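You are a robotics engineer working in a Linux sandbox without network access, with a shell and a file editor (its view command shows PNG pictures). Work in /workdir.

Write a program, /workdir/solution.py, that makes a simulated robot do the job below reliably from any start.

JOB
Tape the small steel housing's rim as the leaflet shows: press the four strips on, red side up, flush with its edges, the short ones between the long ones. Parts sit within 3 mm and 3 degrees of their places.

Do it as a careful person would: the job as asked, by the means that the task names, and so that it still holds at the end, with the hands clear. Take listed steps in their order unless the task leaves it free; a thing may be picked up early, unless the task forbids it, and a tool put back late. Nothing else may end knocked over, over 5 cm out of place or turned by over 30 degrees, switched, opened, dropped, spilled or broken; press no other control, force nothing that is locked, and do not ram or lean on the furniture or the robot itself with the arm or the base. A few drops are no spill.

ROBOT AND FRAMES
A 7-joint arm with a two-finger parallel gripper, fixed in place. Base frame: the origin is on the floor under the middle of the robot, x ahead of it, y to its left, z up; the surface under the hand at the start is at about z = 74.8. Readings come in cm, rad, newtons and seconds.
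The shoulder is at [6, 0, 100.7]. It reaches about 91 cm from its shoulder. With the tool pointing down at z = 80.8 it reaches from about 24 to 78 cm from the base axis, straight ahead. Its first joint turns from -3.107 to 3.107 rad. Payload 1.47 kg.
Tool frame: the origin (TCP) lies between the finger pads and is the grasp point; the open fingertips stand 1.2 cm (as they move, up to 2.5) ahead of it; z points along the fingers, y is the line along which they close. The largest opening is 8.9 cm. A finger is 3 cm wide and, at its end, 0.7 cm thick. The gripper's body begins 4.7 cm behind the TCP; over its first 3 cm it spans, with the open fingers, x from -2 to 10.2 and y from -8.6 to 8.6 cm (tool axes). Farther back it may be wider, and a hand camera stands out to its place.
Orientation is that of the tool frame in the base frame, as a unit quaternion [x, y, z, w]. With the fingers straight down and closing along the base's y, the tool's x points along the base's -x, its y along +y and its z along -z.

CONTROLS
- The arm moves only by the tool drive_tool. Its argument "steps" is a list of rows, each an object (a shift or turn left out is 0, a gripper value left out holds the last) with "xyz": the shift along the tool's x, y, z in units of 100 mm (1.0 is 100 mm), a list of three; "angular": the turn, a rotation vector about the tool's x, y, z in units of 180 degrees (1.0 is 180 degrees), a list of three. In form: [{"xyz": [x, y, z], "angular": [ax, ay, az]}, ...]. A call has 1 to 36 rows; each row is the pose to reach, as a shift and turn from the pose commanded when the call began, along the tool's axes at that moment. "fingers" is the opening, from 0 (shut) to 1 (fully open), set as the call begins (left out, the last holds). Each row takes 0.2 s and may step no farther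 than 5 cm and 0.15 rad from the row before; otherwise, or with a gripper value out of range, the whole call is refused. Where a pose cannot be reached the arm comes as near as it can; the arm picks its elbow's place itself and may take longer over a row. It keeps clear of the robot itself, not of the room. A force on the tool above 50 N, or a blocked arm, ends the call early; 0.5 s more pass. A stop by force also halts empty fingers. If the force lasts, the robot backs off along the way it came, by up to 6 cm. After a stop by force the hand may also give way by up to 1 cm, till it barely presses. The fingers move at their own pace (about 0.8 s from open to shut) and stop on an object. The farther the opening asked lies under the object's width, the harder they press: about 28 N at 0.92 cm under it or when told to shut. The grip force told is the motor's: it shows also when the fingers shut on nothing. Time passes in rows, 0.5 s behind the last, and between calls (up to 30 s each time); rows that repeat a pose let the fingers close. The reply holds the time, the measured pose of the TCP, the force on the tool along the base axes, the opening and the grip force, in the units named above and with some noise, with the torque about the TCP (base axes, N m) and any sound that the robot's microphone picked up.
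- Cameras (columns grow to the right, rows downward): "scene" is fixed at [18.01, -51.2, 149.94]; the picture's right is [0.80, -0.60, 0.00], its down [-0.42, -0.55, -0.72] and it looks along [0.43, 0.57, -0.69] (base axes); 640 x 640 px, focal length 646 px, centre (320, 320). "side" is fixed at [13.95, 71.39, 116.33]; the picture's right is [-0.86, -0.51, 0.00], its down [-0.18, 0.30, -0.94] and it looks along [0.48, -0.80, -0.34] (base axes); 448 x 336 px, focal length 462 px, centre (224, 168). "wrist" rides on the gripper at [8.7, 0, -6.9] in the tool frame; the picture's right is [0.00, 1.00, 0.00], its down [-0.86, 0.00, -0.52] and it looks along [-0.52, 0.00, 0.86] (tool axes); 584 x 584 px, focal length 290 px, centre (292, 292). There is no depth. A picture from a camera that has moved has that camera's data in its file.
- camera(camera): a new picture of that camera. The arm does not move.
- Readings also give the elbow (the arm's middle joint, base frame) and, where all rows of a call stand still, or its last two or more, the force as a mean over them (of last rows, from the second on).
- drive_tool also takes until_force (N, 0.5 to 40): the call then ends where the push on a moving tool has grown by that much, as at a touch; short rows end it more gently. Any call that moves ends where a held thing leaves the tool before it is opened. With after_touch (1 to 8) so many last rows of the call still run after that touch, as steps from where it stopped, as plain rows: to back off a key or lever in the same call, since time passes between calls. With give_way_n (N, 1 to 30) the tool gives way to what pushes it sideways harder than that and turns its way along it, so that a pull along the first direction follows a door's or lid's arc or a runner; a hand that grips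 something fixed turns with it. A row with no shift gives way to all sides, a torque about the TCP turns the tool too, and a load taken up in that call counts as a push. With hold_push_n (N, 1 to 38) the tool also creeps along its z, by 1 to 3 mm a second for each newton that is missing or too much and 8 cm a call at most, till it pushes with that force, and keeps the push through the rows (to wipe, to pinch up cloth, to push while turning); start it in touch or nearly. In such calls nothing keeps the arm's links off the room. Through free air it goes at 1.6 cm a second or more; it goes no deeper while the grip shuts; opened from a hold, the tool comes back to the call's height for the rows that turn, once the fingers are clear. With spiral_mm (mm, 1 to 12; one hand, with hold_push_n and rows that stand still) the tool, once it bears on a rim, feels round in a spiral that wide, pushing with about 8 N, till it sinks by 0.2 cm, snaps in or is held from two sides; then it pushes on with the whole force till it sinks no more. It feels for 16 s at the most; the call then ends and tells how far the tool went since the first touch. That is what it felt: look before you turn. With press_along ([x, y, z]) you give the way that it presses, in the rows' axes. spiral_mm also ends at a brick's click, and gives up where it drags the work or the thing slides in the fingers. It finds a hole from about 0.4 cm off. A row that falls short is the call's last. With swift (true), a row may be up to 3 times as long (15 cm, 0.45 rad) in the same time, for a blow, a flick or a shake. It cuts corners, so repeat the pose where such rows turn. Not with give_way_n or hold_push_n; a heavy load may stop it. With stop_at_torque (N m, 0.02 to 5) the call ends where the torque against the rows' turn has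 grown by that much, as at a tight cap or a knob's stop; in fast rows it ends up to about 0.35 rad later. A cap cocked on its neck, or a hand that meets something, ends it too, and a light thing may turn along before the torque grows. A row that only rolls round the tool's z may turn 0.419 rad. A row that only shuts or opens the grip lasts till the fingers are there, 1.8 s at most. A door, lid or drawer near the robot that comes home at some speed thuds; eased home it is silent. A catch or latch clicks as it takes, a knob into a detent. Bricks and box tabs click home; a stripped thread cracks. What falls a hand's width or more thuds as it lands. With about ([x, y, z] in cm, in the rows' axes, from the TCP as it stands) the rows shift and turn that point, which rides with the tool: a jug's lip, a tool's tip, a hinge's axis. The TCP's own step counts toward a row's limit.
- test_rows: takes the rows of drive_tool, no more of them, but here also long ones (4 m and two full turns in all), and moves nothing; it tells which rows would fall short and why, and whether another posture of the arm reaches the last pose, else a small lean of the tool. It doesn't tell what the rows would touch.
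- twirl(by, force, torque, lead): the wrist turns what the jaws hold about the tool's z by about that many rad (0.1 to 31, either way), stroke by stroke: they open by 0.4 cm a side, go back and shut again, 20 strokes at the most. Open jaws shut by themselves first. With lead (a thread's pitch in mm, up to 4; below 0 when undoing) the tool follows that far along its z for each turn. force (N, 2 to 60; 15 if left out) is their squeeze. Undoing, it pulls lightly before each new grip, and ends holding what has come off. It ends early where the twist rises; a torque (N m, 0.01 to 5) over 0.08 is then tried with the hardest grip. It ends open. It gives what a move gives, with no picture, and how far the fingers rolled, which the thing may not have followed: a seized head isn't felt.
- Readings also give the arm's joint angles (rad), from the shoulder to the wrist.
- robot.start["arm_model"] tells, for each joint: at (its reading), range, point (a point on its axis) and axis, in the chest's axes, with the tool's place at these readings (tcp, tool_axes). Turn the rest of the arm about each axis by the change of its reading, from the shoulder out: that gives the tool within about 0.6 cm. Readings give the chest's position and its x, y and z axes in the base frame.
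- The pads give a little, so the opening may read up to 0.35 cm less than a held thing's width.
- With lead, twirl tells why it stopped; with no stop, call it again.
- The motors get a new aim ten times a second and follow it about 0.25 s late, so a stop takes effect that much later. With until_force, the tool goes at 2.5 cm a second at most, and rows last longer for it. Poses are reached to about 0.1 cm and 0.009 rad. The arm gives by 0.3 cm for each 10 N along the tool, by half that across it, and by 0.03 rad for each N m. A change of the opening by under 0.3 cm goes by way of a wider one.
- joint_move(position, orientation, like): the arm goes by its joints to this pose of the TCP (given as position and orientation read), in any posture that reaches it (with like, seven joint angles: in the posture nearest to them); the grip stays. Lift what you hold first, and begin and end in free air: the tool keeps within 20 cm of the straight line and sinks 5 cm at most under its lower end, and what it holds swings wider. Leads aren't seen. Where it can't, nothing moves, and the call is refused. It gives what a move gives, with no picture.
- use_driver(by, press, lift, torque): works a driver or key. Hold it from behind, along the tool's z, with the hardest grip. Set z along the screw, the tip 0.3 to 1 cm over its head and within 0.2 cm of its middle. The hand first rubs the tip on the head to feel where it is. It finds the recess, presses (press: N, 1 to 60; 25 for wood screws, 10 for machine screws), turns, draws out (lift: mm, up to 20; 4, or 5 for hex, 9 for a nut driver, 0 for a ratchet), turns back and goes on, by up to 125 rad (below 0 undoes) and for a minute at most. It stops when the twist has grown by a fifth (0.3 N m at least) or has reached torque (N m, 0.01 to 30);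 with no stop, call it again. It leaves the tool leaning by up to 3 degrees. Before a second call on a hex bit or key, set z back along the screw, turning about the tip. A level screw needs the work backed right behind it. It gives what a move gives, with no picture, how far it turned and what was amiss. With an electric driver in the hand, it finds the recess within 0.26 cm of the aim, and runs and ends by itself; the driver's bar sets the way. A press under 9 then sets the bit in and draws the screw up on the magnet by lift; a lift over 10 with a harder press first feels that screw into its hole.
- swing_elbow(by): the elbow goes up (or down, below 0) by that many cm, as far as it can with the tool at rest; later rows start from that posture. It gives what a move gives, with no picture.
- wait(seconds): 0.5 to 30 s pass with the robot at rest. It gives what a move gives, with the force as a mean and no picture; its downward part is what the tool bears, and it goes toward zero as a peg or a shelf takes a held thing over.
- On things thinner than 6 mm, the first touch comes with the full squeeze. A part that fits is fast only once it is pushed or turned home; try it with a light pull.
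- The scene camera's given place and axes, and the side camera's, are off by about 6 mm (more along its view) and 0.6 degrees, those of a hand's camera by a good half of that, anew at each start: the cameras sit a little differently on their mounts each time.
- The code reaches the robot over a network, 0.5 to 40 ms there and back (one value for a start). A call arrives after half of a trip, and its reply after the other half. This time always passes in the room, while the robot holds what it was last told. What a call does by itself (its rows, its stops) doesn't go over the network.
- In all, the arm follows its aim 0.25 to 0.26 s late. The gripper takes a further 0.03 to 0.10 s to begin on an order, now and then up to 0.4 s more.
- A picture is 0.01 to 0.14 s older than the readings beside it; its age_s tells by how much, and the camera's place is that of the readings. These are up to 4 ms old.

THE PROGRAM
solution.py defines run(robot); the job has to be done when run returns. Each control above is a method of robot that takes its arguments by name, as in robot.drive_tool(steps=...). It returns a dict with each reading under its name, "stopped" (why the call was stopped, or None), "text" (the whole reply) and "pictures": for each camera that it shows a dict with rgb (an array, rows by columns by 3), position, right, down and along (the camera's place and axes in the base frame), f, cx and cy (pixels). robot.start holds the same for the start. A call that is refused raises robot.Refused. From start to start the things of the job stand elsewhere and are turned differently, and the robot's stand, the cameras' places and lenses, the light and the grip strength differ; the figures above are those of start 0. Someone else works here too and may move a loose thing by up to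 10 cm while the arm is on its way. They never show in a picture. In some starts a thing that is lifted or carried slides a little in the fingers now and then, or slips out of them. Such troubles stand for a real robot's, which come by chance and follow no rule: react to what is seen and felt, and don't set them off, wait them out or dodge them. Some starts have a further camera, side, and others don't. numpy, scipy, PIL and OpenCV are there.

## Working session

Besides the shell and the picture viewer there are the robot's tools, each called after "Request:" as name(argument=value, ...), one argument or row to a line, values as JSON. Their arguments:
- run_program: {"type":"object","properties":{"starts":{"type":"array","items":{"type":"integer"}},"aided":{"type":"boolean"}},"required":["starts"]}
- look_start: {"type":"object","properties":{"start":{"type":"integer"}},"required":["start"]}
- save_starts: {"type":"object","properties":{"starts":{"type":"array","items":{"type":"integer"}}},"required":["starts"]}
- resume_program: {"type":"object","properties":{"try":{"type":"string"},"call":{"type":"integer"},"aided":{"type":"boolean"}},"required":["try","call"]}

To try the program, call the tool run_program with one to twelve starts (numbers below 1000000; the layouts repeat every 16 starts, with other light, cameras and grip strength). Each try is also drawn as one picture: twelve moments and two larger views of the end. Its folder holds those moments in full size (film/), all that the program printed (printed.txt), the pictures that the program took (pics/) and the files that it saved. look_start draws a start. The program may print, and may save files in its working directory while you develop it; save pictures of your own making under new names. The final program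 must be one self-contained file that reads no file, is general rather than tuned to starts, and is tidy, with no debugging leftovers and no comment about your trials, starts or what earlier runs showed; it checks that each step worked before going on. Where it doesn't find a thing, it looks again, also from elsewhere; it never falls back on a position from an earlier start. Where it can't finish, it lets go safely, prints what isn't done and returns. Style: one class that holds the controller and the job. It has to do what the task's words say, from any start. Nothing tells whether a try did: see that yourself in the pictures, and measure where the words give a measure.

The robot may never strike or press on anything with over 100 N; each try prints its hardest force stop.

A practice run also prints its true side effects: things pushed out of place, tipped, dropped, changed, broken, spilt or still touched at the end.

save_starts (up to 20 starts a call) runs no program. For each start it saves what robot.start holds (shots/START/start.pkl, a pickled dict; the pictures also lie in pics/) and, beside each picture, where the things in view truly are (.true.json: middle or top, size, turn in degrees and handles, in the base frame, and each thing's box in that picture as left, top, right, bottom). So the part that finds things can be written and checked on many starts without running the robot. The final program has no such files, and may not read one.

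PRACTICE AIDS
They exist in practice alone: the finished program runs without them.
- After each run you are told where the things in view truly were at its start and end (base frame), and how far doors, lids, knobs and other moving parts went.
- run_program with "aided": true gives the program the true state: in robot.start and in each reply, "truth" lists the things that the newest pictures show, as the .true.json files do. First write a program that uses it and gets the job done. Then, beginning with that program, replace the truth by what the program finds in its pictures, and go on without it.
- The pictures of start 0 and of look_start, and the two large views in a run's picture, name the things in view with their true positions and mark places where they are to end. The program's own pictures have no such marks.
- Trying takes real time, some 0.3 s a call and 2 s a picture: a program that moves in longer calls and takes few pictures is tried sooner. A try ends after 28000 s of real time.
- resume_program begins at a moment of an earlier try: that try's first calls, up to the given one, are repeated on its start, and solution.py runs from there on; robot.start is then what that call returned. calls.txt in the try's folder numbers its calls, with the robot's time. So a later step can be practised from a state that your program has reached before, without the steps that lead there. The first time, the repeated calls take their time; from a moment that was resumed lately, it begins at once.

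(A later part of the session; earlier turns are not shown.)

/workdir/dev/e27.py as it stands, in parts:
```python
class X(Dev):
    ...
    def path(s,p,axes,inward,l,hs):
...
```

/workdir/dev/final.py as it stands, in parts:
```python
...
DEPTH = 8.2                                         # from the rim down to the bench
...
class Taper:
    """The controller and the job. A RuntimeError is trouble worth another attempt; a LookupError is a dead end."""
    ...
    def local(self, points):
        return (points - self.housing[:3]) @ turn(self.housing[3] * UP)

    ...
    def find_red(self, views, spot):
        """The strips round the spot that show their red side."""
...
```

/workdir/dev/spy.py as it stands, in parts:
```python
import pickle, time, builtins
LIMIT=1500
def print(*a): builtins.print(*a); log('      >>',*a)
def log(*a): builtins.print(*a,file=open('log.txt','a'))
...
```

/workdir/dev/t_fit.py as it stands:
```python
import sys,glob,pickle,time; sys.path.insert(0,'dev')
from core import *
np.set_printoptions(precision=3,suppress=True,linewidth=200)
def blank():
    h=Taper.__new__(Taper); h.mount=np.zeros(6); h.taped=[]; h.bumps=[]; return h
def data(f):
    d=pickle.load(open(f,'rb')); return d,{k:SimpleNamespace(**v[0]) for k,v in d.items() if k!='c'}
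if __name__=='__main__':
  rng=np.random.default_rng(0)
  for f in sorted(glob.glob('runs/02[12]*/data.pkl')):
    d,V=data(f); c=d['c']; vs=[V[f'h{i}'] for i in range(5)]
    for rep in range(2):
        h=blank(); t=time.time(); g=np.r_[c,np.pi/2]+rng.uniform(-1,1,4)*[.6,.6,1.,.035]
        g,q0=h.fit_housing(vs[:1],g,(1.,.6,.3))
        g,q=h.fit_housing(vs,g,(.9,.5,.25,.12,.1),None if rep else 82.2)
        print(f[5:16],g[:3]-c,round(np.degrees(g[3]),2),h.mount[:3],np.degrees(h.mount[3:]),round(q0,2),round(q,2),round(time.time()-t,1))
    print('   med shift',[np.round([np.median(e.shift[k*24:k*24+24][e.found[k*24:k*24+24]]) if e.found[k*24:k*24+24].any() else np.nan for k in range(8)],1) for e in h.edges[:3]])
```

```bash
cd /workdir; for r in runs/084*; do echo $r; grep -E "picked|INSPECT|RESULT|peeled|>>|turn over|!!" $r/log.txt | cut -c1-130; done
```

```text
runs/084_start102
[37 67s] RESULT unroll (23.8, np.float64(19.849999999999923), 0.0, np.float64(1.0))
[46 94s] RESULT [  4.63 -19.82  -8.09] -91.0 0 [74.0, 74.2]
[69 152s]   peeled [74.0, 74.2]
[94 213s]   peeled [74.0, 74.4]
[119 274s]   peeled [74.0, 74.4]
[144 336s]   peeled [74.0, 74.2]
[169 398s]   peeled [74.0, 75.4]
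[185 438s] picked arcs [-0.9  2.1] depth [0.65 1.32] head 90.0 1.9 12.0
[207 465s] INSPECT near long strip [0.1  0.49] H [57.29 -9.72] -89.74 seen [0.01 0.09] yaw -0.1 top 0.69 m 1.0 true (array([-0.  ,
[252 571s]   peeled [74.8, 79.1]
[266 608s] RESULT unroll (23.8, np.float64(16.850000000000016), 0.0, np.float64(-1.0))
[275 629s] RESULT [ -4.61 -19.97  -7.99] -90.0 2 [74.0, 74.4]
[305 696s]   peeled [74.0, 75.1]
[321 733s] picked arcs [-5.4 -2.4] depth [0.75 0.18] head 90.0 1.89 11.4
[337 757s] INSPECT far long strip [0.19 0.08] H [57.29 -9.67] -89.99 seen [-0.11 -0.09] yaw 0.3 top 0.28 m 1.0 true (array([-0.1, 
runs/084_start106
[74 156s]   peeled [74.8, 80.7]
[121 262s]   peeled [74.8, 80.7]
[135 301s] RESULT unroll (23.8, np.float64(17.049999999999933), 0.0, np.float64(1.0))
[144 325s] RESULT [  4.92 -19.91  -7.88] -90.0 6 [74.0, 74.6]
[167 382s]   peeled [74.0, 74.5]
[192 444s]   peeled [74.0, 76.1]
[208 484s] picked arcs [-1.6  1.8] depth [1.89 0.22] head 90.0 1.9 16.7
[230 510s] INSPECT near long strip [ 0.11 -0.02] H [62.27  0.31] -89.96 seen [0.04 0.1 ] yaw -0.0 top 0.18 m 1.0 true (array([-0. 
[240 528s] RESULT unroll (23.8, np.float64(19.300000000000004), 0.0, np.float64(-1.0))
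[249 552s] RESULT [ -5.3  -19.86  -7.98] -90.0 1 [74.0, 74.4]
[280 617s]   peeled [74.0, 74.4]
   !! 299 669.0 stopped in row 6: the held thing left the tool; the commanded pose is  [42.39, -1.36, 83.92]
[304 675s]   peeled [74.0, 74.2]
[328 733s]   peeled [74.0, 74.7]
[353 794s]   peeled [74.0, 76.1]
[369 833s] picked arcs [-1.6  1.8] depth [1.84 0.07] head 89.0 1.89 16.6
[388 857s] INSPECT far long strip [0.2  0.14] H [62.17  0.34] -90.2 seen [0.05 0.07] yaw 0.6 top 0.34 m 1.0 true (array([0.  , 0.1
runs/084_start107
[38 67s] RESULT unroll (23.8, np.float64(19.700000000000006), 0.0, np.float64(-1.0))
[47 91s] RESULT [ -4.39 -19.9   -7.98] -89.0 0 [74.0, 74.4]
[76 154s]   peeled [74.0, 74.2]
[100 214s]   peeled [74.0, 75.3]
[116 252s] picked arcs [-2.4  0.6] depth [1.01 0.58] head 90.0 1.86 13.9
[135 275s] INSPECT near long strip [0.06 1.22] H [57.32  0.34] -89.94 seen [-0.02  0.03] yaw 0.1 top 1.42 m 1.0 true (array([-0.  
[181 384s]   peeled [74.8, 78.5]
runs/084_start111
[38 67s] RESULT unroll (23.8, np.float64(19.650000000000006), 0.0, np.float64(-1.0))
[47 91s] RESULT [ -4.32 -20.21  -7.98] -90.0 1 [74.0, 74.4]
[77 155s]   peeled [74.0, 74.2]
[103 216s]   peeled [74.0, 74.2]
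[127 277s]   peeled [74.0, 74.2]
[152 340s]   peeled [74.0, 76.0]
[168 380s] picked arcs [-1.6  1.8] depth [0.18 1.92] head 91.0 1.88 16.7
[186 402s] INSPECT near long strip [0.21 0.91] H [57.34  0.22] -89.77 seen [-0.08  0.09] yaw -0.5 top 1.11 m 1.0 true (array([-0. 
[232 513s]   peeled [74.8, 81.2]
```

```bash
cd /workdir; for r in 107 111; do tail -24 runs/084_start$r/log.txt | cut -c1-150; ls runs/084_start$r/*.pkl | tail -16 | head -4; done; cat dev/showf.py; cat dev/t_find.py
```

```text
[116 252s] picked arcs [-2.4  0.6] depth [1.01 0.58] head 90.0 1.86 13.9
[126 267s]   settled 5 [ 0.   -0.07  0.04] [-0.08  0.08  0.08]
[127 267s]   hand low rel [-0.01  0.94  0.53] -90.0 16 [-0.27  1.23] 1.86 13.9
[135 275s] INSPECT near long strip [0.06 1.22] H [57.32  0.34] -89.94 seen [-0.02  0.03] yaw 0.1 top 1.42 m 1.0 true (array([-0.  ,  0.11]), -90.0, [8
[141 283s] find at [-28.18   7.6   -4.5 ] [(23.8, 1.0, 1.0)]
[141 283s] strip [-28.09   7.6   -7.08] [ 90.  -0. -27. -34. -33.  -7.  18.  37.  31.]
[164 330s]   peel
[170 342s]   nip True 1.85 [-20.07   7.64  -3.29] [0.5, 0.4, 0.0]
[181 384s]   peeled [74.8, 78.5]
[188 392s] find at [-28.19   7.6   -4.6 ] []
[194 404s] find at [-27.   2.  -4.] []
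[200 418s] find at [27.  2. -4.] [(11.4, 1.0, 1.0), (11.4, 1.0, 1.0)]
[206 432s] find at [ -0. -18.  -4.] []
[212 443s] find at [ 0.  0. -4.] []
[218 458s] find at [17.71 17.18 -5.85] [(11.4, 1.0, 1.0), (11.4, 1.0, 0.72)]
[224 465s] find at [22.78  1.52 -3.98] [(11.4, 1.0, 1.0), (11.4, 1.0, 1.0)]
[230 476s] find at [-25. -20.  -4.] []
[236 489s] find at [ 25. -20.  -4.] [(11.4, 1.0, 1.0), (11.4, 1.0, 1.0), (11.4, 1.0, 1.0)]
[242 502s] find at [-27.   2.  -4.] []
[248 515s] find at [27.  2. -4.] [(11.4, 1.0, 1.0), (11.4, 1.0, 1.0), (11.4, 1.0, 1.0)]
[254 529s] find at [ -0. -18.  -4.] []
[260 539s] find at [ 0.  0. -4.] []
[266 553s] find at [-25. -20.  -4.] []
[272 566s] find at [ 25. -20.  -4.] []
runs/084_start107/f_188.pkl
runs/084_start107/f_194.pkl
runs/084_start107/f_200.pkl
runs/084_start107/f_206.pkl
[160 349s] find at [ -5.47 -20.26  -8.08] [(23.8, 1.0, 1.0)]
[160 349s] strip [ -5.15 -20.29  -7.12] [ 91.   0.   0.   0.  -1.  32.  -1. -31.   0.]
[168 380s] picked arcs [-1.6  1.8] depth [0.18 1.92] head 91.0 1.88 16.7
[177 394s]   settled 4 [-0.02  0.07 -0.01] [-0.08  0.24  0.08]
[178 394s]   hand low rel [ 0.01 -0.16  0.88] -90.0 31 [-0.22  1.88] 1.88 16.4
[186 402s] INSPECT near long strip [0.21 0.91] H [57.34  0.22] -89.77 seen [-0.08  0.09] yaw -0.5 top 1.11 m 1.0 true (array([-0.  ,  0.13]), -90.0, [
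[192 411s] find at [-28.26   7.67  -4.51] [(23.8, 1.0, 1.0)]
[192 411s] strip [-28.2    7.66  -7.01] [ 91.  -0. -28. -34. -33.  -7.  18.  37.  33.]
[216 460s]   peel
[222 472s]   nip True 1.88 [-20.14   7.68  -3.21] [-0.4, -0.6, 0.0]
[232 513s]   peeled [74.8, 81.2]
[239 521s] find at [-28.29   7.66  -4.51] []
[245 533s] find at [-27.   2.  -4.] []
[251 547s] find at [27.  2. -4.] [(11.4, 1.0, 1.0), (11.4, 1.0, 1.0)]
[257 562s] find at [ -0. -18.  -4.] []
[263 573s] find at [ 0.  0. -4.] []
[269 586s] find at [-25. -20.  -4.] []
[275 598s] find at [ 25. -20.  -4.] [(11.4, 1.0, 1.0), (11.4, 1.0, 1.0), (11.4, 1.0, 1.0)]
[281 610s] find at [-27.   2.  -4.] []
[287 626s] find at [27.  2. -4.] [(11.4, 1.0, 1.0), (11.4, 1.0, 1.0), (11.4, 1.0, 1.0)]
[293 643s] find at [ -0. -18.  -4.] []
[299 652s] find at [ 0.  0. -4.] []
[305 664s] find at [-25. -20.  -4.] []
[311 674s] find at [ 25. -20.  -4.] []
runs/084_start111/f_160.pkl
runs/084_start111/f_192.pkl
runs/084_start111/f_239.pkl
runs/084_start111/f_245.pkl
import sys,pickle,cv2,numpy as np
# showf.py out size f.pkl...  -> rows of views
rows=[]
for f in sys.argv[3:]:
    d=pickle.load(open(f,'rb')); S=int(sys.argv[2])
    ims=[cv2.resize(cv2.cvtColor(v['rgb'],cv2.COLOR_RGB2BGR),(S,S),interpolation=cv2.INTER_AREA) for v in d['views']]
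    while len(ims)<3: ims.append(np.zeros_like(ims[0]))
    r=np.hstack(ims); cv2.putText(r,f[-22:],(3,14),0,.5,(0,255,255),1); rows.append(r)
cv2.imwrite(sys.argv[1],np.vstack(rows))
import sys; sys.path.insert(0,'dev')
from t_fit import *
from t_strip import overlay
def load(f):
    d=pickle.load(open(f,'rb')); h=blank(); h.housing=d['housing']; h.mount=d['mount']; h.taped=[SimpleNamespace(**p) for p in d['taped']]; h.bumps=[]
    return d,h,[SimpleNamespace(**v) for v in d['views']]
if __name__=='__main__':
  for f in sys.argv[1:]:
    d,h,vs=load(f); t=time.time(); S=h.find_strips(vs,d['spot'])
    print(f,h.local(d['spot']),round(time.time()-t,1))
    for s in S: print('   ',s.length,round(s.match,2),round(s.share,2),*np.array(s.ends)*1,h.local(s.shape[:3]),np.degrees(s.shape[3:]).round(0))
    overlay(h,vs,S,'/tmp/o_'+f.split('/')[-1][:-4]+'.png')
```

```bash
cd /workdir; python dev/showf.py /tmp/m.png 480 runs/084_start107/f_188.pkl runs/084_start111/f_239.pkl; cat > dev/t_f2.py <<'EOF'
import sys,pickle,time; sys.path.insert(0,'/workdir/dev')
from final import *
np.set_printoptions(precision=2,suppress=True,linewidth=200)
def load(f):
    d=pickle.load(open(f,'rb')); h=Taper.__new__(Taper); h.housing=d['housing']; h.mount=d['mount']; h.floor=.8-DEPTH
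    h.taped=[SimpleNamespace(**p) for p in d['taped']]
    vs=[SimpleNamespace(**v) for v in d['views']]
    for v in vs: v.colour=cv2.GaussianBlur(v.rgb.astype(np.float32),(0,0),.7)
    return d,h,vs
def show(h,s): return f'{s.length} '+(f'm{s.match:.2f} s{s.share:.2f} {np.array(s.ends)*1} ' if hasattr(s,'match') else 'guess ')+f'{h.local(s.shape[:3])} {np.degrees(s.shape[3:]).round(0)}'
if __name__=='__main__':
  for f in sys.argv[1:]:
    d,h,vs=load(f); o=h.fit_strip
    def fs(v,g,*a,**k):
        r=o(v,g,*a,**k); print('  ',show(h,g)); print('     ->',show(h,r)); return r
    h.fit_strip=fs; print(f); h.find_red(vs,d['spot'])
EOF
python dev/t_f2.py runs/084_start107/f_188.pkl runs/084_start111/f_239.pkl
```

```text
runs/084_start107/f_188.pkl
runs/084_start111/f_239.pkl
   11.4 guess [-29.93   7.94  -7.5 ] [91.  0. 15. 15. 14.  4. -6.]
     -> 11.4 m0.48 s0.87 [0 1] [-30.27   7.87  -7.16] [ 90.  -1.  29.  30.  17.   0. -11.]
```

View /tmp/m.png

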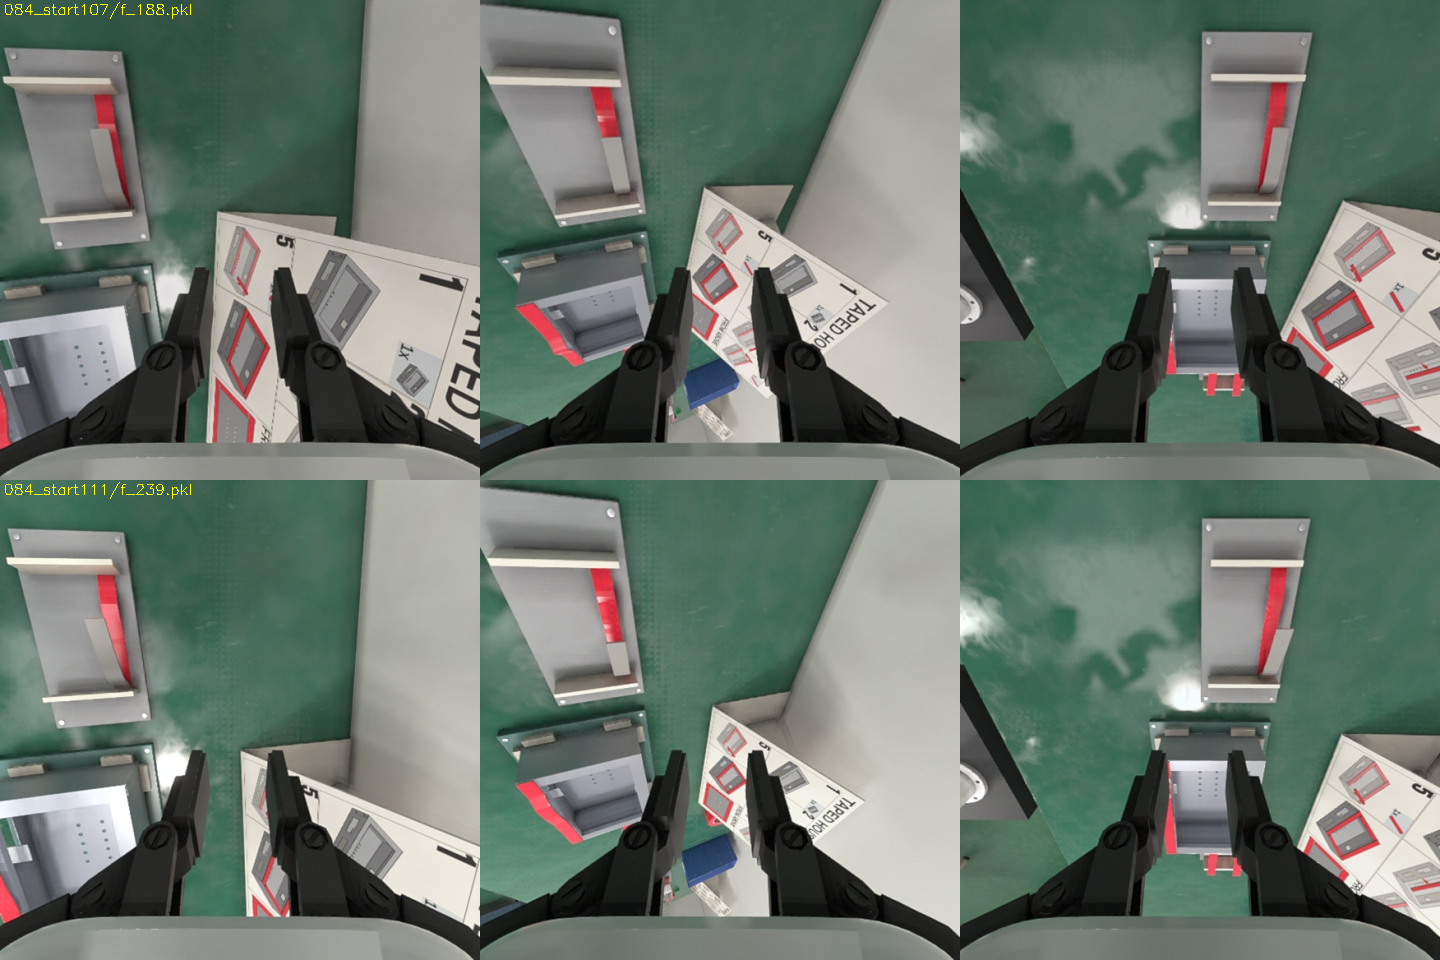

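```bash
cd /workdir; cp dev/final.py dev/final_v2.py; sed -i 's/^LIMIT=1500/LIMIT=1100/' dev/spy.py; cat dev/final.py dev/spy.py > solution.py; cat > dev/s2.py <<'EOF'
import sys,re,numpy as np
for r in sys.argv[1:]:
    L=open(r+'/log.txt').read().split('\n'); ev=[]; end=[]
    for l in L:
        if 'END' in l:
            m=re.search(r'END (\w+ \w+) strip \(array\(\[(.*?)\]\), (\S+), \[(.*?)\]',l)
            if m:
                y=float(m[3]); y=(y+45)%90-45
                end.append(f"{np.abs(np.array(m[2].split(','),float)).max():.2f}/{y:.0f}/{m[4].split(',')[1].strip()}")
        elif 'DROP' in l: ev.append('drop'+str(np.round(np.array(re.search(r'\[([^\[]*?)\] hold',l)[1].split(),float)).astype(int).tolist()).replace(' ',''))
        elif 'peeled' in l: ev.append('peel'+l.split(',')[-1].strip(' ]'))
        elif 'turn over' in l: ev.append('TURN')
        elif 'topple' in l and 'nip' in l: ev.append('TOPPLE')
        elif '>>' in l and 'slipped' not in l and 'all four' not in l: ev.append('<'+' '.join(l.split()[1:])[:60].replace(' strip:',':')+'>')
        elif '!!' in l and 'left the tool' not in l: ev.append(' '.join(l.split())[:70])
    print(r[5:],L[-2][:12],*end,'|',*ev)
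EOF
```

```text
(no output)
```

Request:
run_program(
  starts=[116,117,118,119,120,121,122,123,124,125,126,127],
  aided=true,
)

```text
start 116: the program ran to its end; ended at 404 s after 291 calls; force stops 0; side effects: none; picture: runs/085_start116/film.png
truly, at the start (base frame, cm): long foam tape strip middle [58.9, 30.1, 77.7], turned -90.0 degrees; long foam tape strip middle [64.9, 28.5, 77.7], turned -90.0 degrees; short foam tape strip middle [58.8, -22.5, 78.1], turned -91.0 degrees; short foam tape strip middle [64.8, -22.9, 78.1], turned -88.0 degrees; small steel housing middle [57.3, 0.3, 78.7], turned -90.0 degrees
truly, at the end (base frame, cm): long foam tape strip middle [50.5, 0.3, 82.3], turned -90.0 degrees; long foam tape strip middle [64.4, 0.3, 82.3], turned -90.0 degrees; short foam tape strip middle [57.4, 11.4, 82.3], turned -180.0 degrees; short foam tape strip middle [57.4, -10.7, 82.3], turned 0.0 degrees; small steel housing middle [57.4, 0.3, 78.7], turned -90.0 degrees; taping leaflet middle [83.4, 0.2, 87.3], turned -90.0 degrees
all four strips are on

start 117: the program ran to its end; ended at 481 s after 339 calls; force stops 0; side effects: none; picture: runs/085_start117/film.png
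truly, at the start (base frame, cm): long foam tape strip middle [63.9, 20.1, 77.7], turned -90.0 degrees; long foam tape strip middle [69.9, 18.5, 77.7], turned -90.0 degrees; short foam tape strip middle [63.8, -32.5, 78.1], turned -91.0 degrees; short foam tape strip middle [69.8, -32.9, 78.1], turned -88.0 degrees; small steel housing middle [62.3, -9.7, 78.7], turned -90.0 degrees
truly, at the end (base frame, cm): long foam tape strip middle [55.4, -9.7, 82.3], turned -90.0 degrees; long foam tape strip middle [69.4, -9.8, 82.3], turned -90.0 degrees; short foam tape strip middle [62.5, 1.3, 82.3], turned -180.0 degrees; short foam tape strip middle [62.4, -20.6, 82.3], turned 0.0 degrees; small steel housing middle [62.4, -9.7, 78.7], turned -90.0 degrees; taping leaflet middle [87.3, -18.8, 87.3], turned -82.0 degrees
left short strip: the strip slipped out of the fingers; trying again
all four strips are on

start 118: the program ran to its end; ended at 622 s after 402 calls; force stops 0; side effects: none; picture: runs/085_start118/film.png
truly, at the start (base frame, cm): long foam tape strip middle [58.9, 20.1, 77.7], turned -90.0 degrees; long foam tape strip middle [64.9, 18.5, 77.7], turned -90.0 degrees; short foam tape strip middle [58.8, -32.5, 78.1], turned -91.0 degrees; short foam tape strip middle [64.8, -32.9, 78.1], turned -88.0 degrees
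truly, at the end (base frame, cm): long foam tape strip middle [50.4, -9.7, 82.3], turned -90.0 degrees; long foam tape strip middle [64.5, -9.7, 82.3], turned -90.0 degrees; short foam tape strip middle [57.4, 1.4, 82.3], turned -180.0 degrees; short foam tape strip middle [57.5, -20.6, 82.3], turned 1.0 degrees; small steel housing middle [57.4, -9.6, 78.7], turned -90.0 degrees; taping leaflet middle [84.1, 0.9, 87.3], turned -84.0 degrees
near long strip: the strip slipped out of the fingers; trying again
far long strip: it is not flush with the rim; laying it again
all four strips are on

start 119: the program ran to its end; ended at 416 s after 304 calls; force stops 0; side effects: none; picture: runs/085_start119/film.png
truly, at the start (base frame, cm): long foam tape strip middle [58.9, 20.1, 77.7], turned -90.0 degrees; long foam tape strip middle [64.9, 18.5, 77.7], turned -90.0 degrees; short foam tape strip middle [58.8, -32.5, 78.1], turned -91.0 degrees; short foam tape strip middle [64.8, -32.9, 78.1], turned -89.0 degrees
truly, at the end (base frame, cm): long foam tape strip middle [50.4, -9.7, 82.3], turned -90.0 degrees; long foam tape strip middle [64.4, -9.7, 82.3], turned -90.0 degrees; short foam tape strip middle [57.4, 1.3, 82.3], turned -180.0 degrees; short foam tape strip middle [57.5, -20.7, 82.3], turned 0.0 degrees; small steel housing middle [57.4, -9.7, 78.7], turned -90.0 degrees; taping leaflet middle [89.0, -17.2, 87.3], turned -93.0 degrees
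all four strips are on

start 120: the program ran to its end; ended at 505 s after 354 calls; force stops 0; side effects: none; picture: runs/085_start120/film.png
truly, at the start (base frame, cm): long foam tape strip middle [58.9, 30.1, 77.7], turned -90.0 degrees; long foam tape strip middle [64.9, 28.5, 77.7], turned -90.0 degrees; short foam tape strip middle [58.8, -22.5, 78.1], turned -91.0 degrees; short foam tape strip middle [64.8, -22.9, 78.1], turned -89.0 degrees; small steel housing middle [57.3, 0.3, 78.7], turned -90.0 degrees
truly, at the end (base frame, cm): long foam tape strip middle [50.3, 0.2, 82.3], turned -90.0 degrees; long foam tape strip middle [64.3, 0.3, 82.3], turned -89.0 degrees; short foam tape strip middle [57.3, 11.3, 82.3], turned 179.0 degrees; short foam tape strip middle [57.4, -10.7, 82.3], turned -179.0 degrees; small steel housing middle [57.3, 0.3, 78.7], turned -90.0 degrees; taping leaflet middle [87.4, -4.7, 87.3], turned -91.0 degrees
left short strip: the strip slipped out of the fingers; trying again
left short strip: the strip slipped out of the fingers; trying again
all four strips are on

start 121: the program ran to its end; ended at 408 s after 301 calls; force stops 0; side effects: none; picture: runs/085_start121/film.png
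truly, at the start (base frame, cm): long foam tape strip middle [63.9, 15.1, 77.7], turned -90.0 degrees; long foam tape strip middle [69.9, 13.5, 77.7], turned -90.0 degrees; short foam tape strip middle [63.8, -37.5, 78.1], turned -91.0 degrees; short foam tape strip middle [69.8, -37.9, 78.1], turned -88.0 degrees
truly, at the end (base frame, cm): long foam tape strip middle [55.4, -14.6, 82.3], turned -90.0 degrees; long foam tape strip middle [69.5, -14.8, 82.3], turned -91.0 degrees; short foam tape strip middle [62.5, -3.6, 82.3], turned 180.0 degrees; short foam tape strip middle [62.3, -25.7, 82.3], turned 0.0 degrees; small steel housing middle [62.4, -14.7, 78.7], turned -90.0 degrees; taping leaflet middle [88.2, -12.0, 87.3], turned -101.0 degrees
all four strips are on

start 122: the program ran to its end; ended at 420 s after 304 calls; force stops 0; side effects: none; picture: runs/085_start122/film.png
truly, at the start (base frame, cm): long foam tape strip middle [63.9, 30.1, 77.7], turned -90.0 degrees; long foam tape strip middle [69.9, 28.5, 77.7], turned -90.0 degrees; short foam tape strip middle [63.8, -22.5, 78.1], turned -91.0 degrees; short foam tape strip middle [69.8, -22.9, 78.1], turned -88.0 degrees; small steel housing middle [62.3, 0.3, 78.7], turned -90.0 degrees
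truly, at the end (base frame, cm): long foam tape strip middle [55.4, 0.3, 82.3], turned -90.0 degrees; long foam tape strip middle [69.5, 0.4, 82.3], turned -90.0 degrees; short foam tape strip middle [62.3, 11.4, 82.3], turned -180.0 degrees; short foam tape strip middle [62.4, -10.7, 82.3], turned 0.0 degrees; small steel housing middle [62.4, 0.4, 78.7], turned -90.0 degrees; taping leaflet middle [89.2, 2.5, 87.3], turned -103.0 degrees
all four strips are on

start 123: the program ran to its end; ended at 480 s after 339 calls; force stops 0; side effects: none; picture: runs/085_start123/film.png
truly, at the start (base frame, cm): long foam tape strip middle [58.9, 30.1, 77.7], turned -90.0 degrees; long foam tape strip middle [64.9, 28.5, 77.7], turned -90.0 degrees; short foam tape strip middle [58.8, -22.5, 78.1], turned -91.0 degrees; short foam tape strip middle [64.8, -22.9, 78.1], turned -88.0 degrees; small steel housing middle [57.3, 0.3, 78.7], turned -90.0 degrees
truly, at the end (base frame, cm): long foam tape strip middle [50.3, 0.3, 82.5], turned -90.0 degrees; long foam tape strip middle [64.3, 0.5, 82.3], turned -90.0 degrees; short foam tape strip middle [57.3, 11.4, 82.3], turned 180.0 degrees; short foam tape strip middle [57.2, -10.7, 82.3], turned 0.0 degrees; small steel housing middle [57.3, 0.3, 78.7], turned -90.0 degrees; taping leaflet middle [84.3, -0.8, 87.3], turned -97.0 degrees
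far long strip: the strip slipped out of the fingers; trying again
all four strips are on

start 124: the program ran to its end; ended at 407 s after 298 calls; force stops 0; side effects: none; picture: runs/085_start124/film.png
truly, at the start (base frame, cm): long foam tape strip middle [58.9, 20.1, 77.7], turned -90.0 degrees; long foam tape strip middle [64.9, 18.5, 77.7], turned -90.0 degrees; short foam tape strip middle [58.8, -32.5, 78.1], turned -91.0 degrees; short foam tape strip middle [64.8, -32.9, 78.1], turned -88.0 degrees; small steel housing middle [57.3, -9.7, 78.7], turned -90.0 degrees
truly, at the end (base frame, cm): long foam tape strip middle [50.4, -9.7, 82.3], turned -90.0 degrees; long foam tape strip middle [64.4, -9.7, 82.3], turned -90.0 degrees; short foam tape strip middle [57.4, 1.3, 82.3], turned 180.0 degrees; short foam tape strip middle [57.4, -20.6, 82.3], turned 1.0 degrees; small steel housing middle [57.4, -9.7, 78.7], turned -90.0 degrees; taping leaflet middle [87.0, -19.1, 87.3], turned -90.0 degrees
all four strips are on

start 125: the program ran to its end; ended at 744 s after 451 calls; force stops 0; side effects: none; picture: runs/085_start125/film.png
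truly, at the start (base frame, cm): long foam tape strip middle [58.9, 30.1, 77.7], turned -90.0 degrees; long foam tape strip middle [64.9, 28.5, 77.7], turned -90.0 degrees; short foam tape strip middle [58.8, -22.5, 78.1], turned -91.0 degrees; short foam tape strip middle [64.8, -22.9, 78.1], turned -88.0 degrees; small steel housing middle [57.3, 0.3, 78.7], turned -90.0 degrees
truly, at the end (base frame, cm): long foam tape strip middle [50.4, 0.5, 82.3], turned -90.0 degrees; long foam tape strip middle [64.4, 0.5, 82.3], turned -90.0 degrees; short foam tape strip middle [57.4, 11.4, 82.3], turned 180.0 degrees; short foam tape strip middle [57.4, -10.5, 82.3], turned 180.0 degrees; small steel housing middle [57.4, 0.4, 78.7], turned -90.0 degrees; taping leaflet middle [85.5, 7.8, 87.3], turned -99.0 degrees
near long strip: the strip slipped out of the fingers; trying again
near long strip: the strip slipped out of the fingers; trying again
left short strip: the strip slipped out of the fingers; trying again
all four strips are on

start 126: the program ran to its end; ended at 425 s after 308 calls; force stops 0; side effects: none; picture: runs/085_start126/film.png
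truly, at the start (base frame, cm): long foam tape strip middle [63.9, 30.1, 77.7], turned -90.0 degrees; long foam tape strip middle [69.9, 28.5, 77.7], turned -90.0 degrees; short foam tape strip middle [63.8, -22.5, 78.1], turned -91.0 degrees; short foam tape strip middle [69.8, -22.9, 78.1], turned -88.0 degrees; small steel housing middle [62.3, 0.3, 78.7], turned -90.0 degrees; taping leaflet middle [84.8, -6.9, 87.3], turned -89.0 degrees
truly, at the end (base frame, cm): long foam tape strip middle [55.4, 0.4, 82.3], turned -90.0 degrees; long foam tape strip middle [69.5, 0.4, 82.3], turned -90.0 degrees; short foam tape strip middle [62.3, 11.5, 82.3], turned -180.0 degrees; short foam tape strip middle [62.4, -10.6, 82.3], turned 0.0 degrees; small steel housing middle [62.4, 0.4, 78.7], turned -90.0 degrees; taping leaflet middle [84.8, -6.9, 87.3], turned -89.0 degrees
all four strips are on

start 127: the program ran to its end; ended at 1789 s after 847 calls; force stops 0; side effects: none; picture: runs/085_start127/film.png
truly, at the start (base frame, cm): long foam tape strip middle [58.9, 30.1, 77.7], turned -90.0 degrees; long foam tape strip middle [64.9, 28.5, 77.7], turned -90.0 degrees; short foam tape strip middle [58.8, -22.5, 78.1], turned -91.0 degrees; short foam tape strip middle [64.8, -22.9, 78.1], turned -88.0 degrees; small steel housing middle [57.3, 0.3, 78.7], turned -90.0 degrees
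truly, at the end (base frame, cm): long foam tape strip middle [43.1, 4.6, 74.2], turned -90.0 degrees; long foam tape strip middle [64.9, 28.5, 77.7], turned -90.0 degrees; short foam tape strip middle [57.3, 11.1, 82.3], turned 180.0 degrees; short foam tape strip middle [57.4, -10.8, 82.3], turned 180.0 degrees; small steel housing middle [57.4, 0.2, 78.7], turned -90.0 degrees; taping leaflet middle [89.6, -9.4, 87.3], turned -91.0 degrees
near long strip: the strip slipped out of the fingers; trying again
near long strip: the strip slipped out of the fingers; trying again
near long strip: the strip slipped out of the fingers; trying again
near long strip: it is not flush with the rim; laying it again
near long strip: it is not flush with the rim; laying it again
near long strip: the strip slipped out of the fingers; trying again
near long strip: the strip slipped out of the fingers; trying again
near long strip: it lies where the fingers cannot get at it
far long strip: it lies where the fingers cannot get at it
left short strip: the strip slipped out of the fingers; trying again
not done: near long strip, far long strip
```

```bash
cd /workdir; python dev/s2.py runs/085*
```

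```text
085_start116 [291 404s] E 0.10/0/82.4 0.01/0/82.4 0.10/0/82.4 0.02/0/82.4 |
085_start117 [339 481s] E 0.01/0/82.4 0.11/0/82.4 0.11/0/82.4 0.10/0/82.4 | drop[1,-16,5] peel78.6 !! reach 273 [70.54, -33.88, 90.84]
085_start118 [402 622s] E 0.08/0/82.4 0.12/0/82.4 0.03/0/82.4 0.07/1/82.4 | drop[-32,2,1] <far long: it is not flush with the rim; laying it agai> peel82.6 peel84.3
085_start119 [304 416s] E 0.01/0/82.4 0.01/0/82.4 0.02/0/82.4 0.08/0/82.4 |
085_start120 [354 505s] E 0.02/0/82.4 0.08/1/82.4 0.13/-1/82.4 0.03/1/82.4 | drop[4,-16,5] peel78.4 drop[14,-17,5] peel78.7
085_start121 [301 408s] E 0.08/0/82.4 0.10/-1/82.4 0.10/0/82.4 0.07/0/82.4 |
085_start122 [304 420s] E 0.07/0/82.4 0.10/0/82.4 0.06/0/82.4 0.10/0/82.4 |
085_start123 [339 480s] E 0.02/0/82.7 0.18/0/82.4 0.10/0/82.4 0.13/0/82.4 | drop[-26,8,14]
085_start124 [298 407s] E 0.02/0/82.4 0.02/0/82.4 0.03/0/82.4 0.10/1/82.4 |
085_start125 [451 744s] E 0.08/0/82.4 0.12/0/82.4 0.03/0/82.4 0.10/0/82.4 | drop[-32,-16,15] peel76.2 drop[-31,-13,2] peel74.2 peel75.2 drop[7,-16,5] peel78.5
085_start126 [308 425s] E 0.02/0/82.4 0.10/0/82.4 0.13/0/82.4 0.03/0/82.4 |
085_start127 [847 1789s]  0.10/0/82.4 0.01/0/82.4 | drop[-32,1,15] drop[-20,-16,13] peel75.5 drop[-30,-16,8] peel74.4 peel76.3 <near long: it is not flush with the rim; laying it aga> peel82.5 peel82.4 peel82.4 peel82.5 TURN peel74.2 peel74.2 peel76.2 <near long: it is not flush with the rim; laying it aga> peel84.3 drop[1,-7,4] peel82.4 peel82.5 peel75.8 drop[0,-8,13] <near long: it lies where the fingers cannot get at it> <far long: it lies where the fingers cannot get at it> drop[7,-16,5] peel78.5 <not done: near long strip, far long strip>
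```

```bash
cd /workdir; grep -vE "find at|  peel$" runs/085_start127/log.txt | cut -c1-175 | sed -n 1,125p; echo; grep -E "near long|settled" runs/085_start123/log.txt | cut -c1-175 | head
```

```text
[27 46s] housing [57.32  0.35 82.2 ] -89.98 [ 0.36 -0.17  0.07]
[33 54s] strip [-29.9    1.56  -6.97] [ 90.  -0. -32. -37. -18.   7.  33.  34.  27.]
[38 67s] picked arcs [0.5 3.7] depth [0.45 1.7 ] head 90.0 1.89 12.8
      >> near long strip: the strip slipped out of the fingers; trying again
[40 72s] DROP at [-31.88   1.32  15.13] holding False
[41 72s]      long  [-31.65   1.29   4.9 ] -91.0 33 [81.7, 92.5]
[41 72s]      long  [-28.15   7.59  -4.5 ] -90.0 7 [74.8, 80.7]
[50 81s] strip [-31.27   1.17  -6.71] [ 89.  -0. -48. -32.  -1.  25.  31.   0.  -6.]
[58 113s] picked arcs [-1.   2.2] depth [0.23 1.61] head 89.0 1.89 12.9
   !! 62 120.8 stopped in row 8: the held thing left the tool; the commanded pose is  [41.39, 20.83, 95.13]
      >> near long strip: the strip slipped out of the fingers; trying again
[62 121s] DROP at [-20.49 -15.92  12.93] holding False
[63 121s]      long  [-30.26 -16.31  -8.1 ] -92.0 0 [74.0, 74.2]
[72 130s] strip [-30.32 -16.25  -8.11] [88.  0. -1. -0.  0. -0. -0.  0. -0.]
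[77 143s]   nip True 1.87 [-39.51 -15.99  -8.16] [-0.2, -1.3, 1.1]
[89 185s]   peeled [74.0, 75.5]
[97 194s] strip [-29.57 -16.36  -7.25] [ 88.  -0.   2.  -0.   1.  20.  -3. -18.  -1.]
[105 226s] picked arcs [-0.8  2.2] depth [0.64 1.48] head 88.0 1.89 10.8
   !! 106 228.2 stopped in row 6: the held thing left the tool; the commanded pose is  [40.87, 30.49, 90.68]
      >> near long strip: the strip slipped out of the fingers; trying again
[106 228s] DROP at [-30.15 -16.44   8.48] holding False
[107 228s]      long  [-31.26 -16.41  -7.9 ] -100.0 6 [74.0, 74.5]
[116 238s] strip [-31.27 -16.39  -7.93] [80. -6. -0.  1. -1.  2. -2.  0. -1.]
[122 251s]   nip True 1.93 [-22.22 -17.95  -8.15] [0.2, -0.3, -0.5]
   !! 128 286.1 stopped in row 15: the held thing left the tool; the commanded pose is [39.3, 22.67, 77.9]
[133 292s]   peeled [74.0, 74.4]
[141 300s] strip [-31.24 -16.32  -7.91] [82. -3.  0. -1.  1.  0. -0. -1.  2.]
[146 313s]   nip True 1.87 [-22.09 -17.63  -8.16] [0.4, -0.1, 1.4]
[158 355s]   peeled [74.0, 76.3]
[166 363s] strip [-31.6  -16.32  -6.87] [ 82.  -1.   1.  35.   2. -34.  -2.   1.  -3.]
[174 396s] picked arcs [-1.6  1.9] depth [2.2  0.33] head 82.0 1.89 12.3
[181 410s]   settled 2 [0.05 0.06 0.01] [-0.34  0.18 -0.06]
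[182 410s]   hand low rel [0.03 0.3  0.92] -90.0 1 [-0.68  2.52] 1.89 11.8
[190 418s] INSPECT near long strip [0.3  0.15] H [57.27  0.35] -89.97 seen [0.08 0.27] yaw -0.2 top 0.35 m 1.0 true (array([0.1, 0.3]), -90.0, [82.2, 82.5], [57.3, 0.3])
      >> near long strip: it is not flush with the rim; laying it again
[196 423s] strip [-0.26 -6.89  0.28] [90.  1.  3. -0. -1.  2. -2. -1.  0.]
[200 434s]   nip True 1.9 [-9.56 -6.77  0.13] [-0.5, 0.0, -1.6]
[211 477s]   peeled [82.2, 82.5]
[218 483s] strip [ 0.97 -6.95  0.18] [89.  1.  0.  1. -1.  0.  1. -0.  2.]
[222 495s]   nip True 1.87 [10.31 -6.93  0.02] [0.8, 0.6, 0.2]
[234 537s]   peeled [82.2, 82.4]
[241 543s] strip [-0.23 -6.77  0.03] [90. -0. -1. -0. -1.  1.  0. -0.  1.]
[245 555s]   nip True 1.87 [ 9.06 -6.86 -0.02] [0.0, -0.3, 0.7]
[256 596s]   peeled [82.2, 82.4]
[263 602s] strip [-1.34 -6.72 -0.03] [90.  0. -2. -1.  0.  1.  0. -1.  5.]
[267 616s]   nip True 2.11 [ 8.02 -6.8  -0.13] [-0.3, -0.9, 0.3]
[270 625s]   nip True 1.98 [ 7.97 -6.75 -0.02] [0.7, 0.8, 0.6]
[273 629s]   nip True 1.89 [ 7.99 -6.72  0.11] [1.1, 1.4, -0.5]
   !! 279 663.2 stopped in row 10: the held thing left the tool; the commanded pose is [50.55, -7.06, 88.84]
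[284 669s]   peeled [82.2, 82.5]
[290 675s] strip [-2.24 -6.64  0.24] [90.  0.  1. -0. -1.  3. -2.  1.  0.]
[325 752s] strip [ -2.74 -19.99  -8.18] [90. -1. -2.  0. -0.  1. -1. -0.  0.]
[325 752s]   nip: turn over [ 0.02 -0.01 -1.  ]
[331 767s]   nip True 1.94 [-12.03 -19.85  -8.16] [-0.4, 0.1, 0.5]
[348 845s]   hand turned rel [ 0.    6.74 -7.73] -90.0 0 [-7.83 -7.63] 3.03 0.0
[355 853s] strip [  0.24 -20.15  -8.08] [90.  1. -1.  1. -1.  0. -0. -0.  1.]
[361 864s]   nip True 1.87 [ -9.04 -20.15  -8.16] [-0.7, -0.4, -0.6]
   !! 367 898.7 stopped in row 10: the held thing left the tool; the commanded pose is [37.07, 8.98, 80.1]
[372 905s]   peeled [74.0, 74.2]
[380 913s] strip [  2.06 -20.12  -8.05] [90.  1. -0. -0. -0. -0. -0. -0.  0.]
[385 923s]   nip True 1.9 [ 11.48 -20.09  -8.19] [0.1, 0.7, 0.4]
[396 963s]   peeled [74.0, 74.2]
[404 971s] strip [  0.73 -20.01  -7.95] [90.  0.  2. -1. -0. -0.  0. -1.  1.]
[410 983s]   nip True 1.89 [ -8.5  -19.95  -8.17] [0.6, 0.2, 0.5]
[421 1023s]   peeled [74.0, 76.2]
[429 1031s] strip [  1.02 -20.04  -6.94] [ 90.  -0.   0.  -0.   3.  32.  -4. -30.  -1.]
[437 1062s] picked arcs [-1.6  1.8] depth [0.38 2.13] head 90.0 1.88 11.5
[444 1074s]   settled 2 [0.   0.01 0.01] [-0.4  -0.08 -0.11]
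[445 1074s]   hand low rel [ 0.03 -0.25  0.94] -90.0 31 [-0.26  2.14] 1.88 11.8
[453 1082s] INSPECT near long strip [0.33 0.16] H [57.32  0.38] -90.28 seen [-0.11 -0.13] yaw 0.9 top 0.36 m 1.0 true (array([-0.1 , -0.13]), -89.0, [82.2, 82.4], [57.3, 0.4])
      >> near long strip: it is not flush with the rim; laying it again
[459 1087s] strip [ 0.12 -7.12  0.21] [91.  2.  1.  0. -1.  0.  0.  0. -0.]
[463 1103s]   nip True 2.15 [-9.15 -7.29 -0.08] [-0.2, 0.5, 0.0]
[466 1107s]   nip True 1.86 [-9.17 -7.34  0.02] [0.1, 0.5, -0.1]
[477 1148s]   peeled [82.2, 84.3]
[484 1154s] strip [ 0.51 -7.19  1.14] [ 91.   0.  -1.   1.   2.  30.  -4. -27.   1.]
   !! 489 1168.3 stopped in row 12: the held thing left the tool; the commanded pose is [50.16, -0.14, 85.84]
      >> near long strip: the strip slipped out of the fingers; trying again
[489 1168s] DROP at [ 0.56 -7.16  3.64] holding False
[490 1168s]      long  [ 0.32 -7.22  0.2 ] -89.0 3 [82.2, 82.6]
[499 1178s] strip [ 0.3  -7.22  0.19] [91.  1. -1.  3. -3.  3. -2. -0. -1.]
[503 1187s]   nip True 1.87 [-8.86 -7.44  0.02] [-2.1, -1.6, 0.9]
[514 1228s]   peeled [82.2, 82.4]
[521 1235s] strip [ 1.53 -7.22  0.14] [91.  2. -1.  1. -1.  0.  1. -0. -0.]
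[548 1285s]   nip False 1.16 [-7.81 -7.21  0.22] [0.4, -0.3, 0.5]
[551 1289s]   nip True 1.8 [-7.8  -7.39  0.12] [0.9, -0.2, -0.5]
   !! 556 1321.3 stopped in row 6: the held thing left the tool; the commanded pose is  [49.92, 6.02, 92.55]
[561 1327s]   peeled [82.1, 82.5]
[567 1333s] strip [ 2.76 -7.34  0.26] [91.  3. -0.  1.  1. -0. -0. -0. -0.]
[595 1398s] strip [ -5.47 -20.1   -7.98] [91.  0.  2.  0. -0. -1.  0. -0.  1.]
[600 1408s]   nip True 1.86 [  3.82 -19.99  -8.16] [0.1, 0.5, 0.9]
[612 1450s]   peeled [74.0, 75.8]
[620 1459s] strip [ -6.04 -20.11  -7.22] [ 90.   1.   0.  27.   0. -28.  -0.   1.  -1.]
[629 1492s] picked arcs [-1.5  1.7] depth [1.65 0.16] head 90.0 1.91 11.7
   !! 632 1496.8 stopped in row 9: the held thing left the tool; the commanded pose is  [49.44, 0.13, 94.93]
      >> near long strip: the strip slipped out of the fingers; trying again
[632 1497s] DROP at [ 0.29 -7.88 12.73] holding False
[633 1497s]      long  [ -4.15 -14.24  -8.  ] -90.0 1 [74.0, 74.3]
[642 1506s] strip [ -4.17 -14.29  -7.93] [90.  1.  1.  1.  1. -1. -1.  1. -1.]
      >> near long strip: it lies where the fingers cannot get at it
[666 1540s] housing [57.26  0.24 82.2 ] -89.91 [ 0.39 -0.15  0.07]
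[672 1546s] strip [ -4.42 -14.2   -7.91] [90.  1.  1.  1.  1. -1. -1. -0.  0.]
      >> far long strip: it lies where the fingers cannot get at it
[696 1582s] housing [57.24  0.25 82.2 ] -89.77 [ 0.4  -0.17  0.07]
[702 1588s] strip [22.73  1.47 -4.01] [89.  0. -0. -1.  0.  0. -2.]
[706 1599s] picked arcs [-1.7  1.2] depth [1.38 1.37] head 88.0 1.89 12.9
   !! 710 1606.8 stopped in row 10: the held thing left the tool; the commanded pose is [41.24, -6.46, 87.26]
      >> left short strip: the strip slipped out of the fingers; trying again
[710 1607s] DROP at [  6.64 -16.02   5.06] holding False
[711 1607s]      long  [ -4.41 -14.12  -8.  ] -90.0 1 [74.0, 74.3]
[711 1607s]      short [ 13.18 -15.59  -8.1 ] -114.0 0 [74.0, 74.2]
[720 1617s] strip [ 13.22 -15.58  -7.99] [66. -1.  2. -0. -1. -0.  1.]
[727 1632s]   nip True 1.91 [ 17.11 -17.33  -8.17] [0.0, -0.4, 0.1]
[730 1647s]   peeled [74.0, 78.5]
[730 1647s] picked arcs [-4.56 -3.96] depth [0.12 0.27] head 67.0 1.91 17.1
[737 1661s]   settled 0 [-0.02 -0.06 -0.  ] [-0.08  0.06  0.01]
[738 1661s]   hand low rel [ 5.09 -0.07 -0.25] 180.0 0 [-0.55 -0.05] 1.91 17.1
[746 1669s] INSPECT left short strip [0.2  0.02] H [57.33  0.28] -90.06 seen [-0.09 -0.15] yaw -0.3 top 0.22 m 1.0 true (array([-0.11, -0.2 ]), 180.0, [82.2, 82.4], [57.3, 0.3
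[780 1706s] INSPECT left short strip [0.21 0.1 ] H [57.33  0.32] -90.22 seen [-0.09 -0.16] yaw -0.3 top 0.3 m 1.0 true (array([-0.04, -0.1 ]), 180.0, [82.2, 82.4], [57.3, 0.3]
[786 1713s] strip [23.15  7.58 -4.03] [91. -2.  1.  0. -1.  1. -1.]
[790 1723s] picked arcs [-1.6  1.3] depth [1.41 1.38] head 91.0 1.85 12.5
[799 1737s]   settled 2 [ 0.03 -0.06 -0.01] [-0.34  0.   -0.12]
[800 1737s]   hand low rel [0.18 0.04 0.86] 180.0 1 [0.56 1.26] 1.85 12.4
[808 1745s] INSPECT right short strip [0.05 0.04] H [57.33  0.28] -90.16 seen [-0.01 -0.03] yaw -0.2 top 0.24 m 1.0 true (array([ 0.03, -0.  ]), 180.0, [82.2, 82.5], [57.3, 0.
[843 1784s] INSPECT right short strip [ 0.06 -0.06] H [57.39  0.24] -89.95 seen [-0.01 -0.04] yaw -0.2 top 0.14 m 1.0 true (array([-0.01, -0.  ]), 180.0, [82.2, 82.4], [57.4, 

[46 87s]   settled 1 [ 0.02  0.02 -0.01] [-0.24 -0.08  0.18]
[55 95s] INSPECT near long strip [0.08 0.3 ] H [57.32  0.3 ] -89.74 seen [0.   0.02] yaw -0.4 top 0.5 m 1.0 true (array([-0.  ,  0.03]), -90.0, [82.2, 82.7], [57.4, 0.3])
[98 147s] INSPECT near long strip [0.07 0.19] H [57.34  0.29] -89.85 seen [-0.01  0.03] yaw -0.3 top 0.39 m 1.0 true (array([-0.  ,  0.02]), -90.0, [82.2, 82.7], [57.4, 0.3])
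[154 254s]   settled 3 [-0.05 -0.03  0.01] [-0.07 -0.08 -0.17]
[232 354s]   settled 8 [0.02 0.02 0.01] [ 0.23  0.11 -0.2 ]
[292 429s]   settled 0 [-0.05  0.03  0.02] [-0.11 -0.    0.12]
[339 480s] END near long strip (array([-0.  ,  0.02]), -90.0, [82.2, 82.7], [57.3, 0.3])
```

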